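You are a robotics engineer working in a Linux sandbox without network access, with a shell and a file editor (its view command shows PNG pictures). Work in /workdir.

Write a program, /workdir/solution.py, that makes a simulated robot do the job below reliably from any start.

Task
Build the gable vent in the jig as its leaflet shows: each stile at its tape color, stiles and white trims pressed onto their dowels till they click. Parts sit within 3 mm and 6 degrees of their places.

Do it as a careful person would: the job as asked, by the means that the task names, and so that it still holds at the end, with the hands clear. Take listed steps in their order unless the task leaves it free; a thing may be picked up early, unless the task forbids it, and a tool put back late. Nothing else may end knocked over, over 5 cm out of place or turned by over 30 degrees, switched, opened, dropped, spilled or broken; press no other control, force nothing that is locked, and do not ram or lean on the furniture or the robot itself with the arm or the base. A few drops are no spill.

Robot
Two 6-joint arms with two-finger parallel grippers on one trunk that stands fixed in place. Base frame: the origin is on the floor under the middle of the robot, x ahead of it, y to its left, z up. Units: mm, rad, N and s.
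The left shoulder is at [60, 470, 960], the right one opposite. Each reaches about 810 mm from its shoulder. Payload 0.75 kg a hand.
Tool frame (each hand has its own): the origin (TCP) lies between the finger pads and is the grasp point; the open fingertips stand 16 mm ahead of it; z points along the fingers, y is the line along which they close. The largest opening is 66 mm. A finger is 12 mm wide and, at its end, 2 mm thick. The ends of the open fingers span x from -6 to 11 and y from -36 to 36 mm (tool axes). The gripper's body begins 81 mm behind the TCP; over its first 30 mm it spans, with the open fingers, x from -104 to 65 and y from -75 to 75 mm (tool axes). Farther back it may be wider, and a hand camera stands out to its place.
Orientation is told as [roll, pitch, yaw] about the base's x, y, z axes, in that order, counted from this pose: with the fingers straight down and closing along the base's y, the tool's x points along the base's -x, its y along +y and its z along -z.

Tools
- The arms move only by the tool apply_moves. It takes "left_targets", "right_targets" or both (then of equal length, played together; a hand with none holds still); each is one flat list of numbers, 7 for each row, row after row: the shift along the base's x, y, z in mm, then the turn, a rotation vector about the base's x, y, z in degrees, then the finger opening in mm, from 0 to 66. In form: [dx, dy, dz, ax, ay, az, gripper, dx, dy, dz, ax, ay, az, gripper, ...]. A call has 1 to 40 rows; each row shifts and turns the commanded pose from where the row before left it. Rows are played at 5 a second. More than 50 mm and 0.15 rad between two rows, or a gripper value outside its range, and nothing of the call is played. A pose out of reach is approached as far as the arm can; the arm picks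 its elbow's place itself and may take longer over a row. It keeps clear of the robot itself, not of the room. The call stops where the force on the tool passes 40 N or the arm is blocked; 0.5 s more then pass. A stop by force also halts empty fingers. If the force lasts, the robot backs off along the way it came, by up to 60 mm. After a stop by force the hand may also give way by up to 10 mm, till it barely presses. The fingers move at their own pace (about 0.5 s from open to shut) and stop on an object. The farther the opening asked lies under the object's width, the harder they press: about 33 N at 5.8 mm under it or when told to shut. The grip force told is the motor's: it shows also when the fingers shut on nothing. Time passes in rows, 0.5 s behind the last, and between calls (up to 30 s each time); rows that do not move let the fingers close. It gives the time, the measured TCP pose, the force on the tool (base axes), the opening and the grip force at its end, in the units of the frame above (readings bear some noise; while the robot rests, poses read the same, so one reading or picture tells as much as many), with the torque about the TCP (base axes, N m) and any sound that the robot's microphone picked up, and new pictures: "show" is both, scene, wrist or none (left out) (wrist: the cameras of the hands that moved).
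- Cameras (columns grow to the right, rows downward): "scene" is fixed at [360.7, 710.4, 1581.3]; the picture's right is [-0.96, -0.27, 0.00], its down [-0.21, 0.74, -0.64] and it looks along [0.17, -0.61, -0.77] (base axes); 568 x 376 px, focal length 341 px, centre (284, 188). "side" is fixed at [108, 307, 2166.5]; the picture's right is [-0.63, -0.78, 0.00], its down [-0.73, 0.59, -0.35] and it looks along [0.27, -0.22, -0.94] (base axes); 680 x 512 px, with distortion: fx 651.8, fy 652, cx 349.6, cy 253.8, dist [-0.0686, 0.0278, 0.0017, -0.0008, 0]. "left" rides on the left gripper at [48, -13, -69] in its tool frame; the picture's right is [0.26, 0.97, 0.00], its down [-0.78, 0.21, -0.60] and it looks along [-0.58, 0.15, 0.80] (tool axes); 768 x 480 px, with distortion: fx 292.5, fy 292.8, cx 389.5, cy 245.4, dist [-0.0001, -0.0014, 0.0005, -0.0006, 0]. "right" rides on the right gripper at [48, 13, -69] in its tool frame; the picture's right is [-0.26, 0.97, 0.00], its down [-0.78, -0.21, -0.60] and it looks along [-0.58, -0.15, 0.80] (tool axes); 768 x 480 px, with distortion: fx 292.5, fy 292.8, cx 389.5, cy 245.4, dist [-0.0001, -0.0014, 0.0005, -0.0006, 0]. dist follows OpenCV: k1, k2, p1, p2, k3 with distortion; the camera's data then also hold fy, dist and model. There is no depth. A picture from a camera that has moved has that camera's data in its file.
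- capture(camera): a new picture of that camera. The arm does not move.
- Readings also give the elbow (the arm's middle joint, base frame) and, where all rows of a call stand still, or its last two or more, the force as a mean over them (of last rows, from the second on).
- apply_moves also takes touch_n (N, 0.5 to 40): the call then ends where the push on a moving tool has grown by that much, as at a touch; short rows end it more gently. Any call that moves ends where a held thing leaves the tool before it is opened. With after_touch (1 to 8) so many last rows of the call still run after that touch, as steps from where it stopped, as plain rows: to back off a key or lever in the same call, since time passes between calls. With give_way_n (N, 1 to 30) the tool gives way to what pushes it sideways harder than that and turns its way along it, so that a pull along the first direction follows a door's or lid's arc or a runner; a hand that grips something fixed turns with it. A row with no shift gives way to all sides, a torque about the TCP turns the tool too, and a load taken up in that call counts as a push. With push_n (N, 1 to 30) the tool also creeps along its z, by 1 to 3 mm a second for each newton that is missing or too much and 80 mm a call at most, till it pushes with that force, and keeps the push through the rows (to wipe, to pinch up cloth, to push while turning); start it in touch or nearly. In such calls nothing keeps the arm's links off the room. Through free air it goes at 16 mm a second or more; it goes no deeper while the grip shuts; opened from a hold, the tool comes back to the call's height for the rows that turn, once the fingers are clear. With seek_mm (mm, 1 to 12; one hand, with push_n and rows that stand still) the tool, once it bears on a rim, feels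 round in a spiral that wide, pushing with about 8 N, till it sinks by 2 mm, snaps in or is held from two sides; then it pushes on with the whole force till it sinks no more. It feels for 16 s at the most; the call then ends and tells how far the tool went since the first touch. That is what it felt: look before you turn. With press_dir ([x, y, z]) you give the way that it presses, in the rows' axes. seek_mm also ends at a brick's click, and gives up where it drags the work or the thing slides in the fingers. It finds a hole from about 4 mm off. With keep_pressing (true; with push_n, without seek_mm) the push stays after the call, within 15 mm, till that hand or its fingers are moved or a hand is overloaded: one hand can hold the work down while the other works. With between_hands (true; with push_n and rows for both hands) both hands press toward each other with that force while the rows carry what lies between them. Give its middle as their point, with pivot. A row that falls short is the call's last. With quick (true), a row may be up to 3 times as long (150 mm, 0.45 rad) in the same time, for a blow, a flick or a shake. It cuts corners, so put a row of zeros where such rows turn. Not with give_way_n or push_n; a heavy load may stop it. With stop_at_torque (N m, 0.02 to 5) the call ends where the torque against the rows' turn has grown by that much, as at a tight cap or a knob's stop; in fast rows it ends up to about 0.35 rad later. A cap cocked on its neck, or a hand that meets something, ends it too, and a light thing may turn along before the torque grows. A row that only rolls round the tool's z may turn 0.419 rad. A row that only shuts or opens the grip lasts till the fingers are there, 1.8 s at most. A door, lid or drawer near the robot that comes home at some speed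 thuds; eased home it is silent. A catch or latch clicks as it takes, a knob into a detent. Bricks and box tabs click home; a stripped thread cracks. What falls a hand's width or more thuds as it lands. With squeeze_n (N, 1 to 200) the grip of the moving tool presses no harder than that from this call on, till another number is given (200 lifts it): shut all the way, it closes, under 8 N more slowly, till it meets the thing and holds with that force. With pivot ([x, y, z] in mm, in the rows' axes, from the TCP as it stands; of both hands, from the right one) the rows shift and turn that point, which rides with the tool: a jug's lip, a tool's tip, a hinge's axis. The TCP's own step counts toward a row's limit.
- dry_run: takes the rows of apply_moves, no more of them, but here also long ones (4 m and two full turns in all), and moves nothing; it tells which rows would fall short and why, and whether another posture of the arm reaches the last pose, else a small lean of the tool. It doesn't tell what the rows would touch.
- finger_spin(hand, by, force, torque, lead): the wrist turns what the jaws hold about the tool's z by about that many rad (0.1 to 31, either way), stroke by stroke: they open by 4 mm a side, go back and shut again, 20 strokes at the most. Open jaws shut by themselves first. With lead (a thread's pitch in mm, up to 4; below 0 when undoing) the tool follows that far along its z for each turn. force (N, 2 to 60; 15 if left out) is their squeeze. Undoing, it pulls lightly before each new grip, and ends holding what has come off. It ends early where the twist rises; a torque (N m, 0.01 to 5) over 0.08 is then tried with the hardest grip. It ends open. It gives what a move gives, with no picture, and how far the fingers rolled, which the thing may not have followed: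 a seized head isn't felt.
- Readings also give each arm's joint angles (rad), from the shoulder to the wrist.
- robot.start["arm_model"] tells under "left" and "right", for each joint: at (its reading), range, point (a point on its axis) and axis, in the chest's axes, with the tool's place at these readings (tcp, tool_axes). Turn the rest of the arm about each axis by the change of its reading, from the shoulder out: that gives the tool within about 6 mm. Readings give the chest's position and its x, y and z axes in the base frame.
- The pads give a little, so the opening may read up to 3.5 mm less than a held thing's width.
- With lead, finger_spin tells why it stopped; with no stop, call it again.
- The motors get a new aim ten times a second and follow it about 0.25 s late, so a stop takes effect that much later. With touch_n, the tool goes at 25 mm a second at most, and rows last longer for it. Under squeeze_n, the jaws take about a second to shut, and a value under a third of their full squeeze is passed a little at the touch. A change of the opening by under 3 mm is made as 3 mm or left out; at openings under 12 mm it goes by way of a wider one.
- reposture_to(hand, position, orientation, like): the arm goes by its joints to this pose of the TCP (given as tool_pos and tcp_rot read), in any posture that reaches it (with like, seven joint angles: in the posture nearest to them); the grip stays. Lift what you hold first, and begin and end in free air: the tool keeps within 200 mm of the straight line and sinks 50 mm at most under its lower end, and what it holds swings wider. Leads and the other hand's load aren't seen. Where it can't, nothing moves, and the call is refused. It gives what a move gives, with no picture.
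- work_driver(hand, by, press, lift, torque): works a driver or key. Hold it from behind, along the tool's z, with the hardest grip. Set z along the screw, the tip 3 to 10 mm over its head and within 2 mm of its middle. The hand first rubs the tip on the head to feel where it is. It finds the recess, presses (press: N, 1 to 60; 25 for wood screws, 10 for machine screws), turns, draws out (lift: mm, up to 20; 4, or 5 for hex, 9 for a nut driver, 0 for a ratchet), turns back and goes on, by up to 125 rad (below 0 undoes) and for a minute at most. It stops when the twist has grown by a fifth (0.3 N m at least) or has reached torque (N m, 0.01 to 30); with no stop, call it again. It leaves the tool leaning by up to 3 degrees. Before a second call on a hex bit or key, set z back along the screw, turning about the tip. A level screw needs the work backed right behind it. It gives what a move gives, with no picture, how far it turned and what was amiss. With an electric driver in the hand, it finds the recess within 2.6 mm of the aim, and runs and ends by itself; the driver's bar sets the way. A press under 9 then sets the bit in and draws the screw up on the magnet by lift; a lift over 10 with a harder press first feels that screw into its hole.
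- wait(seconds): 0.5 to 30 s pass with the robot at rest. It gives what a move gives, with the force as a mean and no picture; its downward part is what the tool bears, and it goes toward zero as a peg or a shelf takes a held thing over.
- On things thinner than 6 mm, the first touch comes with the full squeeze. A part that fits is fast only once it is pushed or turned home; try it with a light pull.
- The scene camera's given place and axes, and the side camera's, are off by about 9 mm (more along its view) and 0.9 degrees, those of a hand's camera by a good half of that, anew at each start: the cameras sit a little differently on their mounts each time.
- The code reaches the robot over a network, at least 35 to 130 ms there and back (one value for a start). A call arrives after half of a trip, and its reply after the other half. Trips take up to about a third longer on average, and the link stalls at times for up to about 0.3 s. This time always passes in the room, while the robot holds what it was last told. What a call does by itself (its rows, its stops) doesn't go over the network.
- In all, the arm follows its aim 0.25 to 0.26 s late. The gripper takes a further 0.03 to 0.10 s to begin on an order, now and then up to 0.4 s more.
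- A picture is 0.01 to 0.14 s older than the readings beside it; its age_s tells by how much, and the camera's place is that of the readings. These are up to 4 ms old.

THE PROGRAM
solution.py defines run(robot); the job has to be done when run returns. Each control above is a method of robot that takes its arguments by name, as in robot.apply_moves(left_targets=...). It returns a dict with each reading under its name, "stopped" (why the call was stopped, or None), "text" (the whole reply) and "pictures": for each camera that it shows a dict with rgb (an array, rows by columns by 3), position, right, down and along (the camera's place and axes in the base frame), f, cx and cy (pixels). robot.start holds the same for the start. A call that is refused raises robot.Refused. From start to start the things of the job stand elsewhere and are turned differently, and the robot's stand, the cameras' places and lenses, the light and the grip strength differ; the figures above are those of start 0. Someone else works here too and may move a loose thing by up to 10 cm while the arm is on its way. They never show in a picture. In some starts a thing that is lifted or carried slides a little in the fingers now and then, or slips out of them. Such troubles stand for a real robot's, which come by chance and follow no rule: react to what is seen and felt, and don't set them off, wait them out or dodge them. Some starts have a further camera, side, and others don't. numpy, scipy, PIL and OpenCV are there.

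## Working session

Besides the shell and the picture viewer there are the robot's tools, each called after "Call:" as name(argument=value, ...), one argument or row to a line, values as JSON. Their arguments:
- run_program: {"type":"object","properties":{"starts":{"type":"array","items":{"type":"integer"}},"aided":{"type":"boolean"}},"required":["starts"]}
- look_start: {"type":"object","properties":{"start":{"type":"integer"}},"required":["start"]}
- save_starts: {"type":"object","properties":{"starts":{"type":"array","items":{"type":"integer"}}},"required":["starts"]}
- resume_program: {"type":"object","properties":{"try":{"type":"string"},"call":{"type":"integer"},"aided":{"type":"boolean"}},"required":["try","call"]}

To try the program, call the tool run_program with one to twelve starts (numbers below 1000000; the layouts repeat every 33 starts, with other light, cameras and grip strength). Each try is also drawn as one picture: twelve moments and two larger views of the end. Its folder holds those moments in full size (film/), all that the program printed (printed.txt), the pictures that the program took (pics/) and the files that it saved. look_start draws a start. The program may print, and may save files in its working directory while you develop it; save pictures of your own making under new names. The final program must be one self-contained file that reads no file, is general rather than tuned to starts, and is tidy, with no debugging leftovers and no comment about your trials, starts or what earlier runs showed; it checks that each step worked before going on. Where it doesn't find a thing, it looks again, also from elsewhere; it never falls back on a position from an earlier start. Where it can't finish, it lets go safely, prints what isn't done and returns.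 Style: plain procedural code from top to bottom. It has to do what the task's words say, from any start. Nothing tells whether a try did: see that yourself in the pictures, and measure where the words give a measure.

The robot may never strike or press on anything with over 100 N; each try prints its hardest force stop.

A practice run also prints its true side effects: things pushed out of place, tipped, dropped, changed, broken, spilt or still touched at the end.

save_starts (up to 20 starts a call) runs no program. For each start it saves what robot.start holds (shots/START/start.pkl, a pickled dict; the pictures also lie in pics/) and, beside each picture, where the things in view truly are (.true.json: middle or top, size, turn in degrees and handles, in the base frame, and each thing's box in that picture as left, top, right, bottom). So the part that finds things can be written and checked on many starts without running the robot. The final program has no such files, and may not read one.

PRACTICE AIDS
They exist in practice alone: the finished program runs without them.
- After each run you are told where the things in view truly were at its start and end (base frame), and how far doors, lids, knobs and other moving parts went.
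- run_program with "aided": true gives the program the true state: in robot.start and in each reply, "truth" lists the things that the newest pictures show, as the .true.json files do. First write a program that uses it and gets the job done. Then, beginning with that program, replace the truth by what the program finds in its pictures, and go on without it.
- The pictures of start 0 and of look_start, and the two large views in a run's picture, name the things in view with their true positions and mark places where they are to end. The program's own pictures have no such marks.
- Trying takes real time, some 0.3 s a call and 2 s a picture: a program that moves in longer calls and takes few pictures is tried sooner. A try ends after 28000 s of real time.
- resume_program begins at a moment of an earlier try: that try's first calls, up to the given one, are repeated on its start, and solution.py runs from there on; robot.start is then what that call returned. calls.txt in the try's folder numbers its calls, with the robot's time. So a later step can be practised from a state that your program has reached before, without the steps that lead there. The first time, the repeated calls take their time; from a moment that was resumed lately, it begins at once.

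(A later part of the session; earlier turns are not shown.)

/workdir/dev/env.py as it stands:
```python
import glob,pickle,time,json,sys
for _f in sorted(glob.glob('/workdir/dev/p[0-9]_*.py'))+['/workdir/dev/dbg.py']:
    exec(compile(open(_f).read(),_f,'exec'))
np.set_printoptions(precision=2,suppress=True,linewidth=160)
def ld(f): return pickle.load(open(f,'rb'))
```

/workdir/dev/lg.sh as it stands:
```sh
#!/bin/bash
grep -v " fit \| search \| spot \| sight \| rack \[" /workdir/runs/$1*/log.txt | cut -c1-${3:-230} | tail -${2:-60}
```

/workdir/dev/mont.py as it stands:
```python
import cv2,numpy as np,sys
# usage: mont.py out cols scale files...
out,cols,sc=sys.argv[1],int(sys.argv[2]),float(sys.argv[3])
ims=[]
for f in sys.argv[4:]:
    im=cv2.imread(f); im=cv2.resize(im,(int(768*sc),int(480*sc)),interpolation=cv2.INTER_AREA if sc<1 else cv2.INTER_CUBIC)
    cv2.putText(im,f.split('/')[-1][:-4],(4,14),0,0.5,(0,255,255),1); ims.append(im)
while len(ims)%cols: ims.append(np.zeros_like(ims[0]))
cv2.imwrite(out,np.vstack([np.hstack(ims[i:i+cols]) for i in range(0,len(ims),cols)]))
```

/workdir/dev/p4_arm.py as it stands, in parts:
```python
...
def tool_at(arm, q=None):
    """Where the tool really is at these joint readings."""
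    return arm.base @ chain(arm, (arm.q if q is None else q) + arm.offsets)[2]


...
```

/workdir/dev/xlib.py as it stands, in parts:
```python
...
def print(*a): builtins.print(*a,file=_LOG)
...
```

```bash
cd /workdir; dev/lg.sh 023 130 200
```

```text
      resting slat [-1.9  0.5  0.1  0.3  0.1  0. ] True
      resting slat [ 1.2  1.  -0.9  0.4 -0.1 -0. ] True
      closed right 6.6 of 8.0 squeeze 32.9
  plan slat right w8x-40a-30 3.8 pass
      hold change [ 0.   1.5  1.3  1.6 -0.2 -0.6]
      hold change [-0.2 -2.   0.3 -1.6  0.  -0.1]
      closed left 6.6 of 8.0 squeeze 32.5
  plan slat left w8x0a180 0.3 seat
      hold change [ 5.1  1.5  3.2  2.2  1.6 -0.1]
      hold change [ 1.7 -1.5  1.5 -2.2 -5.1  0.2]
      seen at [-4.6  9.4 64.7 -4.6 10.9 64.8]
      felt [-4.1 -0.7 38.8 -4.1  1.2 40. ] [-7.3  9.8 14.9]
      hold change [-7.3 -0.7  0.2 -0.8 13.3  2.7]
      seen at [-10.   -3.4  50.8 -12.7   2.2  28.3]
      hold change [ 0.6  0.5 -0.4  0.1  1.8 -2.2]
      seen at [-5.7 15.3 69.3 -6.5 12.  56.5]
      felt [ 2.   1.  36.3  1.9  1.5 40. ] [-1.   0.9  4. ]
      hold change [-2.9  0.1 -0.9  0.2  5.3 -0. ]
      seen at [-0.8  1.2 40.  -0.9  1.3 34.3]
      seated at [-0.2  0.6 -0.4 -0.2  0.6 -0.1]
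MARK seat4 365
  plan slat right w8x-40a-30 3.8 pick
      resting slat [-1.6  0.1  0.5 -0.1 -0.2 -0.1] True
      resting slat [ 1.4 -0.4 -0.4 -0.2  0.   0.1] True
      closed right 6.6 of 8.0 squeeze 33.4
  plan slat right w8x-40a-30 3.8 pass
      hold change [-3.   0.6 -1.3 -0.6  3.7 -0.5]
      hold change [ 0.6 -0.4 -0.4  0.   0.   0. ]
      closed left 7.0 of 8.0 squeeze 33.1
  plan slat left w8x0a180 0.3 seat
      hold change [ 3.1 -3.  -3.4 -1.8  0.8  0.3]
      hold change [ 1.3 -0.3  0.1 -0.1 -3.3 -0.5]
      seen at [-4.1  7.9 66.7 -4.2  7.1 64.2]
      felt [-3.5  0.8 38.6 -3.6  2.3 40.1] [-9.5 11.1 17.5]
      hold change [-8.7  2.2  1.8  1.4 14.9  2.5]
      seen at [-10.7   1.   53.4 -13.9   6.4  28.5]
      hold change [-1.3 -1.9 -0.4 -1.2  5.2 -1.9]
      seen at [-4.2  6.5 76.1 -5.8  3.3 58.6]
      felt [ 3.  -1.1 36.1  2.9 -1.1 40.2] [0.3 0.6 4.2]
      hold change [-3.8  1.6 -0.3  1.6  6.3  0.1]
      seen at [-0.7  0.6 41.2 -1.   0.5 34.1]
      seated at [-1.  -0.  -0.3 -1.  -0.3  0.2]
MARK seat5 443
  plan slat right w8x-40a-30 4.1 pick
      resting slat [-1.   0.3  0.2  0.  -0.  -0. ] True
      resting slat [ 1.  -0.6 -0.2 -0.5  0.  -0. ] True
      closed right 6.6 of 8.0 squeeze 32.5
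  plan slat right w8x-40a-30 4.1 pass
      hold change [-2.7  0.6 -1.4 -0.3  4.8 -0.1]
      hold change [ 1.1 -0.7 -0.8 -0.1 -0.1 -0.5]
      closed left 7.0 of 8.0 squeeze 32.9
  plan slat left w8x0a180 0.5 seat
      hold change [-2.9 -2.6  0.9 -2.1 -0.3  0.4]
      hold change [-0.3  0.1 -0.2  0.2  0.1 -0.2]
      seen at [-7.8  8.3 75.  -8.5  7.9 62.9]
      felt [-2.8  0.3 38.5 -2.8 -0.2 38.1] [-2.9  2.3  6.6]
      hold change [-6.8  0.4  2.4  1.3 14.5  0.8]
      seen at [ -7.9   0.1  53.8 -11.3   1.   27.7]
      hold change [ 0.1 -1.8 -0.5 -1.5  0.1  0. ]
      seen at [-4.5  0.3 75.8 -5.1 -0.1 64.6]
      felt [-1.6 -1.9 37.7 -1.6 -2.2 37.9] [-1.9  0.5  3.4]
      hold change [-0.2  2.   1.1  1.6  0.8  0.2]
      seen at [-1.7 -0.1 39.5 -1.7 -0.1 38.3]
      seated at [-1.5 -0.3 -0.6 -1.5  0.1 -0.7]
MARK seat6 522
  plan slat right w8x-40a-30 3.8 pick
      resting slat [-1.3  0.2 -0.1  0.5  0.  -0.1] True
      resting slat [ 1.5  0.3 -0.4 -0.7 -0.   0.1] True
      closed right 6.6 of 8.0 squeeze 32.9
  plan slat right w8x-40a-30 3.8 pass
      hold change [-1.  -0.   0.3 -0.   0.7 -0.2]
      hold change [ 0.5  0.2  0.1 -0.3 -0.1 -0.2]
      closed left 6.6 of 8.0 squeeze 33.0
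  plan slat left w8x0a180 0.3 seat
      hold change [ 5.7  0.6  2.2 -0.4 -0.4 -0.4]
      hold change [ 0.1 -1.8 -0.3 -2.1  0.   0.5]
      seen at [-7.   3.5 74.9 -7.7  4.2 63.3]
      felt [ 0.4 -0.7 38.5  0.4 -0.8 39. ] [-2.   1.2  5.9]
      hold change [-8.1 -0.1 -0.5 -0.2 15.4  0.9]
      seen at [-5.9 -1.4 51.5 -9.4 -0.3 24.9]
      hold change [ 0.5  0.5  0.2  0.4  0.3 -0.4]
      seen at [-4.6  3.6 76.3 -5.3  2.8 64.4]
      felt [-1.  -0.6 36.8 -1.  -1.2 36.9] [-1.8  1.1  1.8]
      hold change [ 1.1  0.9  0.5  1.3 -0.1  1. ]
      seen at [ 0.1 -0.6 37.3  0.1  0.6 37.5]
      seated at [-0.6  0.8  0.1 -0.6  0.5  0.2]
MARK seat7 610
  plan slat right w8x-40a-30 5.4 pick
      resting slat [-0.7 -0.9  0.1 -0.6  0.2 -0.1] True
      resting slat [ 0.7  0.2 -0.1 -0.2 -0.   0.1] True
      closed right 6.6 of 8.0 squeeze 33.5
  plan slat right w8x-40a-30 5.4 pass
      hold change [-1.   0.8  1.3 -0.3  0.9  0.2]
      hold change [ 0.4 -0.6 -0.8 -0.1 -0.2 -0.3]
      closed left 6.6 of 8.0 squeeze 33.0
  plan slat left w8x0a180 1.9 seat
      hold change [13.8  0.1  3.6 -0.5 -1.  -0.1]
      hold change [-0.1  2.3  0.2  5.   0.1 -0. ]
      seen at [-5.7  7.1 76.8 -6.4  7.2 65.1]
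      felt [-1.2  3.8 39.3 -1.2  3.3 39. ] [-2.4  3.7  4.6]
      hold change [ 0.7 -0.9 -0.9 -0.7 -0.1  0.2]
      seen at [-0.5  2.7 38.4 -0.5  2.6 38.1]
      seated at [-0.7  0.1 -0.7 -0.7 -0.3 -0.4]
MARK seat8 680
  plan long trim left w40x-0a30 2.9 pick
      resting long trim [-1.1  0.2 -0.7 -2.1 -0.1 -0.1] True
      resting long trim [-0.1 -0.9 -0.3 -0.6  0.1  0.1] True
      closed left 39.4 of 40.0 squeeze 32.4
  plan long trim left w40x-0a30 2.9 seat
      hold change [  1.4   0.1   0.1   0.2 -10.8  -0.2]
      hold change [ 1.7  0.2 -0.1 -1.1 -9.3  0.9]
      seen at [ 0.2  0.1  7.3 -2.9  5.8 41.5]
  >> 716 left hand out of reach, approached as far as the arm can: row 2 (row 2: joint 2 at its end (1 is at the shoulder); short by 0.0 mm and 0.0 rad) | the left tool went since the first touch: [-6
      felt [-13.1 -14.7  23.4 -13.5  -8.2  13.8] [-0.4  2.   2.6]
      hold change [  2.1  -0.7   5.1   0.1 -12.8  -0.9]
      seen at [ -9.4 -14.6   6.8 -12.4  -9.   40.5]
Traceback (most recent call last):
  File "solution.py", line 2053, in run
    try: main(world)
         ~~~~^^^^^^^
  File "solution.py", line 2082, in main
    while seat.part is None or not seat.part.placed: next_move(world,seat)
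                                                     ~~~~~~~~~^^^^^^^^^^^^
  File "solution.py", line 1969, in next_move
    put_in(world, arm, seat, twins(seat.kind)[ways.seating[a].twin[index]], ways.seating[a].height[index])
    ~~~~~~^^^^^^^^^^^^^^^^^^^^^^^^^^^^^^^^^^^^^^^^^^^^^^^^^^^^^^^^^^^^^^^^^^^^^^^^^^^^^^^^^^^^^^^^^^^^^^^^
  File "solution.py", line 1864, in put_in
    raise Setback("the %s does not go in" % part.kind)
<run_path>.Setback: the long trim does not go in
```

```bash
cd /workdir; cat > tmp/t32.py <<'E'
exec(open('dev/env.py').read())
w=ld('runs/023_start7/seat4.pkl'); n0=len(ld('runs/022_start7/seat3.pkl').log)
A={a.side:a for a in w.arms}
np.set_printoptions(precision=2,suppress=True,linewidth=200)
for e in w.log[n0:][-34:]:
    side,start,goal,q,aim,way,F,st=e
    if side!='left': continue
    arm=A[side]
    print(goal,((q-goal)*1000).round(),((aim-goal)*1000).round(),(tool_at(arm,q)[:3,3]-tool_at(arm,goal)[:3,3]).round(1),F)
E
python3 tmp/t32.py; ls runs/023_start7/film | head -20
```

```text
[-0.68  0.66  1.27 -0.8   0.97 -0.24] [ -7.  -8.  87. -35. -92.  51.] [  9.  -4. -40.  21.  -4. -23.] [ -4.4   3.7 -20.4] [-0.3 -0.8 -1.9]
[-0.68  0.73  1.31 -0.86  0.88 -0.14] [ -5. -25.  78. -50. -60.  60.] [ 12.  -0. -39.  19.  21. -17.] [-7.1  3.8 -6.5] [-2.7  1.9  0.7]
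[-0.68  0.73  1.31 -0.86  0.88 -0.14] [  1. -12.  78. -53. -57.  64.] [ 15.  12. -39.  22.  21. -23.] [ -6.4   6.4 -13.4] [-2.3  1.   0.2]
[-0.68  0.73  1.31 -0.86  0.88 -0.14] [  1.  -7.  76. -53. -59.  58.] [  7.  15. -39.  22.  21. -23.] [ -6.    6.7 -15.9] [-1.5  2.4  1.1]
[-0.71  0.76  1.35 -0.95  0.8  -0.07] [  5.  -4.  67. -69. -53.  76.] [  6.  15. -39.  18.  19. -17.] [ -2.7   7.4 -13.5] [-2.5  3.3  4.3]
[-0.71  0.76  1.35 -0.95  0.8  -0.07] [ -3.  -1.  65. -72. -56.  79.] [  3.  15. -39.  21.  21. -23.] [ -5.9   3.9 -14.3] [-0.8  0.7  0.3]
[-0.71  0.76  1.35 -0.95  0.8  -0.07] [ -4.  -1.  64. -72. -57.  77.] [ 13.  15. -39.  22.  21. -23.] [ -5.5   3.6 -14.4] [-1.2  1.8  1.6]
[-0.71  0.76  1.35 -0.95  0.8  -0.07] [ -3.  -0.  64. -72. -57.  76.] [ 15.  15. -39.  22.  21. -23.] [ -5.4   3.6 -14.4] [-0.4  0.   1.4]
[-0.7   0.82  1.22 -0.87  0.94 -0.15] [ -0. -11.  82. -60. -72.  59.] [ 16.  14. -39.  21.  21. -23.] [ -4.5   4.9 -13.9] [-1.8  0.2  2.5]
[-0.7   0.82  1.22 -0.87  0.94 -0.15] [ -0. -10.  79. -56. -69.  57.] [ 17.  14. -39.  21.  21. -23.] [ -4.5   5.  -13.9] [-2.2  1.3  3.3]
[-0.7   0.82  1.22 -0.87  0.94 -0.15] [ -0. -10.  79. -56. -69.  57.] [ 17.  14. -39.  21.  21. -23.] [ -4.5   5.  -13.9] [-1.8  0.9  2.7]
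[-0.7   0.82  1.22 -0.87  0.94 -0.15] [ -0. -10.  79. -56. -69.  57.] [ 17.  14. -39.  21.  21. -23.] [ -4.5   5.  -13.9] [-1.8  1.   3.1]
[-0.7   0.82  1.22 -0.87  0.94 -0.15] [ -0. -10.  79. -56. -69.  57.] [ 17.  14. -39.  21.  21. -23.] [ -4.5   5.  -13.9] [-2.3  0.8  1.7]
[-0.75  0.85  1.25 -0.88  0.76 -0.15] [  2. -25.  67. -92. -43.  77.] [  9.  14. -39.  18.  19. -23.] [-4.5  2.2  0.5] [-7.3  9.8 14.9]
[-0.71  0.72  1.41 -0.97  0.75 -0.06] [ -2.  12.  65. -82. -54.  87.] [ 17.  -5. -25.  21.  21. -17.] [ -6.9   5.8 -21.5] [ 2.7 -2.1 -1.5]
[-0.76  0.7   1.43 -0.86  0.61 -0.11] [ -2.   6.  61. -97. -52.  92.] [  9.  -5. -38.  22.  19. -23.] [ -6.5   5.  -16.5] [-1.2  1.1  0.9]
[-0.76  0.7   1.43 -0.86  0.61 -0.11] [ -1.   6.  58. -92. -51.  92.] [ 18.  -8. -38.  21.  21. -23.] [ -6.    4.9 -16.1] [-0.7 -0.6 -2. ]
[-0.76  0.7   1.43 -0.86  0.61 -0.11] [ -1.   5.  59. -90. -50.  91.] [ 18. -11. -38.  22.  21. -23.] [ -6.1   5.3 -15.9] [-0.7  0.6 -2.9]
[-0.76  0.7   1.43 -0.86  0.61 -0.11] [ -1.   6.  58. -98. -53. 100.] [ 19. -13. -38.  21.  21. -23.] [ -5.3   4.7 -15.5] [ 0.  -2.  -1.1]
[-0.77  0.7   1.45 -0.85  0.56 -0.16] [ -2.   0.  51. -99. -55.  98.] [ 11. -16. -38.  22.  21. -23.] [-3.3  2.9 -9.9] [ 1.7 -1.8 -1.4]
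[-0.77  0.7   1.45 -0.85  0.56 -0.16] [  -2.    0.   52. -108.  -57.  103.] [ 20. -16. -38.  22.  21. -23.] [-3.2  2.5 -9.7] [ 2.1 -2.2 -2. ]
[-0.77  0.7   1.45 -0.85  0.56 -0.16] [  -2.    0.   52. -106.  -57.  103.] [ 21. -16. -38.  21.  21. -23.] [-3.2  2.5 -9.7] [ 2.4 -2.3 -1.6]
[-0.77  0.7   1.45 -0.85  0.56 -0.16] [  -2.    0.   51. -106.  -57.  102.] [ 22. -16. -38.  22.  21. -23.] [-3.2  2.4 -9.7] [ 1.  -1.9 -2. ]
[-0.77  0.7   1.45 -0.85  0.56 -0.16] [  -2.    0.   53. -109.  -59.  106.] [ 23. -17. -38.  21.  21. -23.] [-3.2  2.4 -9.7] [ 0.7 -2.2 -2.1]
[-0.84  0.75  1.45 -0.84  0.39 -0.21] [  -1.  -10.   49. -167.  -67.  155.] [ 16.   4. -38.  21.  19. -23.] [ 0.8  2.1 -1.3] [-1.   0.9  4. ]
[-0.9   0.84  1.4  -0.76  0.24 -0.33] [  -4.   -2.   43. -315.  -68.  301.] [ 16.   3. -38.  21.  19. -23.] [-0.8  0.6 -2.4] [-2.1  0.1  5.4]
[-0.89  0.68  1.62 -1.22  0.16  0.14] [  -6.   21.   37. -594.  -16.  579.] [ 24. -15. -24.  19.  19. -17.] [ -3.9   1.9 -13.6] [ 1.3 -2.4 -2.8]
[-0.87  0.28  1.76 -0.51  0.35 -0.59] [ -6. -11.  58. -68. -85.  53.] [ 24. -26. -26.  21.  21. -23.] [-1.5  4.1 -5.7] [ 3.1 -2.3 -0.3]
[-0.75  0.74  1.25 -0.65  0.85 -1.02] [ -2. -38.  96.   0. -93.  15.] [ 24.  -3. -39.  19.  21. -23.] [-1.4 10.3 -7. ] [-3.2  2.4  0.7]
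00_147s.png
01_181s.png
02_246s.png
03_291s.png
04_346s.png
05_443s.png
06_526s.png
07_656s.png
08_771s.png
09_904s.png
10_1113s.png
11_1289s.png
```

```bash
cd /workdir/runs/023_start7; grep -n " fit slat\|MARK\|seen at\|seated" log.txt | sed -n 1,26p | cut -c1-70
```

```text
8:   127 fit slat left 0.91 168 0.9 173 0.5
9:   128 fit slat right 0.71 5 0.9 173 0.5
11:   129 fit slat left 0.66 25 0.86 234 1.1
12:   130 fit slat left 0.91 166 0.86 234 1.1
13:   131 fit slat right 0.84 43 0.86 234 1.1
17:   132 fit slat left 0.79 45 0.85 211 5.0
18:   133 fit slat right 0.86 166 0.85 211 5.0
20:   134 fit slat left 0.76 44 0.89 159 3.68
21:   135 fit slat right 0.95 115 0.89 159 3.68
23:      seen at [-4.6  9.4 64.7 -4.6 10.9 64.8]
25:   136 fit slat left 0.98 52 0.9 147 12.42
26:   137 fit slat right 0.86 95 0.9 147 12.42
28:      seen at [-10.   -3.4  50.8 -12.7   2.2  28.3]
29:   138 fit slat left 0.94 50 0.97 169 4.52
30:   139 fit slat right 0.98 119 0.97 169 4.52
32:      seen at [-5.7 15.3 69.3 -6.5 12.  56.5]
34:   140 fit slat left 1.0 54 0.98 149 1.98
35:   141 fit slat right 0.97 95 0.98 149 1.98
37:      seen at [-0.8  1.2 40.  -0.9  1.3 34.3]
38:   142 fit slat left 0.96 179 0.77 272 5.6
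39:   143 fit slat right 0.55 93 0.77 272 5.6
40:      seated at [-0.2  0.6 -0.4 -0.2  0.6 -0.1]
41:MARK seat4 365
49:   146 fit slat left 0.86 119 0.89 158 1.81
50:   147 fit slat right 0.98 39 0.89 158 1.81
52:   148 fit slat left 0.83 20 0.86 169 0.77
```

```bash
cd /workdir/runs/023_start7; python3 ../../dev/mont.py ../../tmp/m.jpg 3 0.56 v133_fit.jpg v137_fit.jpg v139_fit.jpg v141_fit.jpg v142_fit.jpg v143_fit.jpg $(grep " fit slat" log.txt | awk 'NR>30 && NR%9==0{printf "v%03d_fit.jpg ",$1}' | cut -d' ' -f1-6)
```

```text
(no output)
```

View /workdir/tmp/m.jpg

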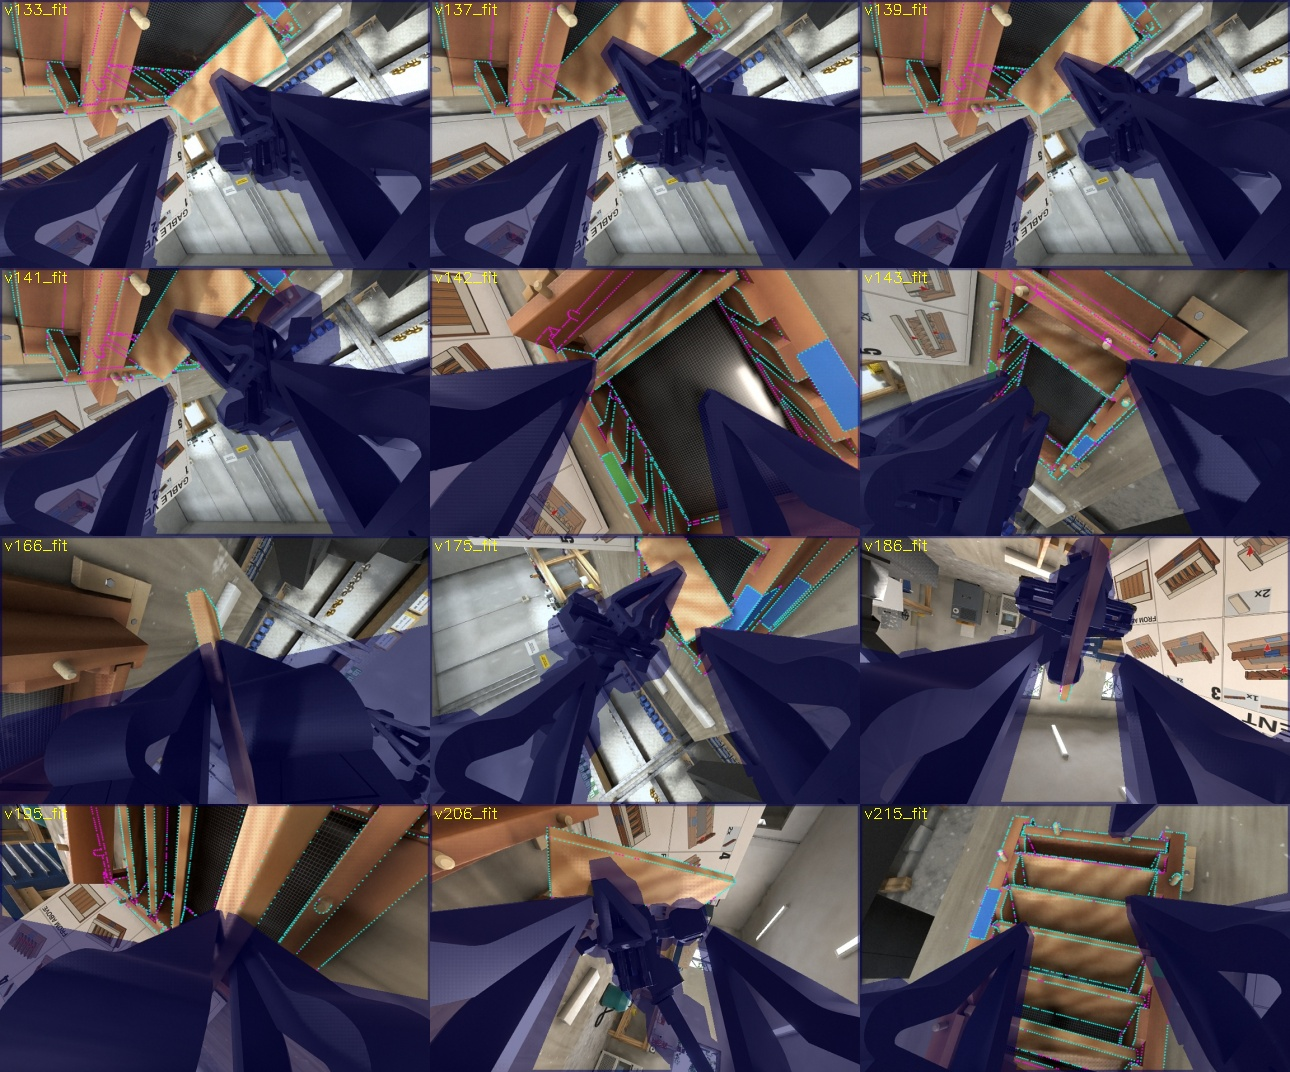

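```bash
cd /workdir; ls runs/022_start7/film; sed -n '1,3p;186,190p;201,204p;280,284p' runs/022_start7/calls.txt | cut -c1-150; echo; sed -n '1,3p;186,190p;280,284p' runs/023_start7/calls.txt | cut -c1-150; python3 - <<'E'
import cv2,numpy as np,glob
ims=[cv2.imread(f) for f in sorted(glob.glob('runs/023_start7/film/*'))[4:8]]
print(ims[0].shape)
h,w=ims[0].shape[:2]
cv2.imwrite('tmp/m.jpg',np.hstack([cv2.resize(i[int(h*.28):int(h*.72),int(w*.38):int(w*.68)],(320,310)) for i in ims]))
E
```

```text
00_147s.png
01_170s.png
02_221s.png
03_246s.png
04_276s.png
05_328s.png
06_365s.png
07_429s.png
08_479s.png
09_533s.png
10_632s.png
11_667s.png
1 0.9 s reposture_to
2 1.7 s reposture_to
3 3.0 s apply_moves
186 390.1 s apply_moves
187 390.9 s apply_moves
188 400.9 s apply_moves
189 400.9 s capture
190 401.0 s capture
201 412.1 s apply_moves
202 412.9 s apply_moves
203 420.5 s apply_moves
204 420.6 s capture
280 579.4 s capture
281 584.6 s apply_moves
282 584.7 s capture
283 589.9 s apply_moves
284 590.9 s apply_moves

1 0.9 s reposture_to
2 1.7 s reposture_to
3 3.0 s apply_moves
186 390.2 s apply_moves
187 391.0 s apply_moves
188 414.4 s apply_moves
189 414.5 s capture
190 414.6 s capture
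280 604.3 s capture
281 609.5 s apply_moves
282 609.6 s capture
283 614.5 s apply_moves
284 614.6 s capture
(400, 640, 3)
```

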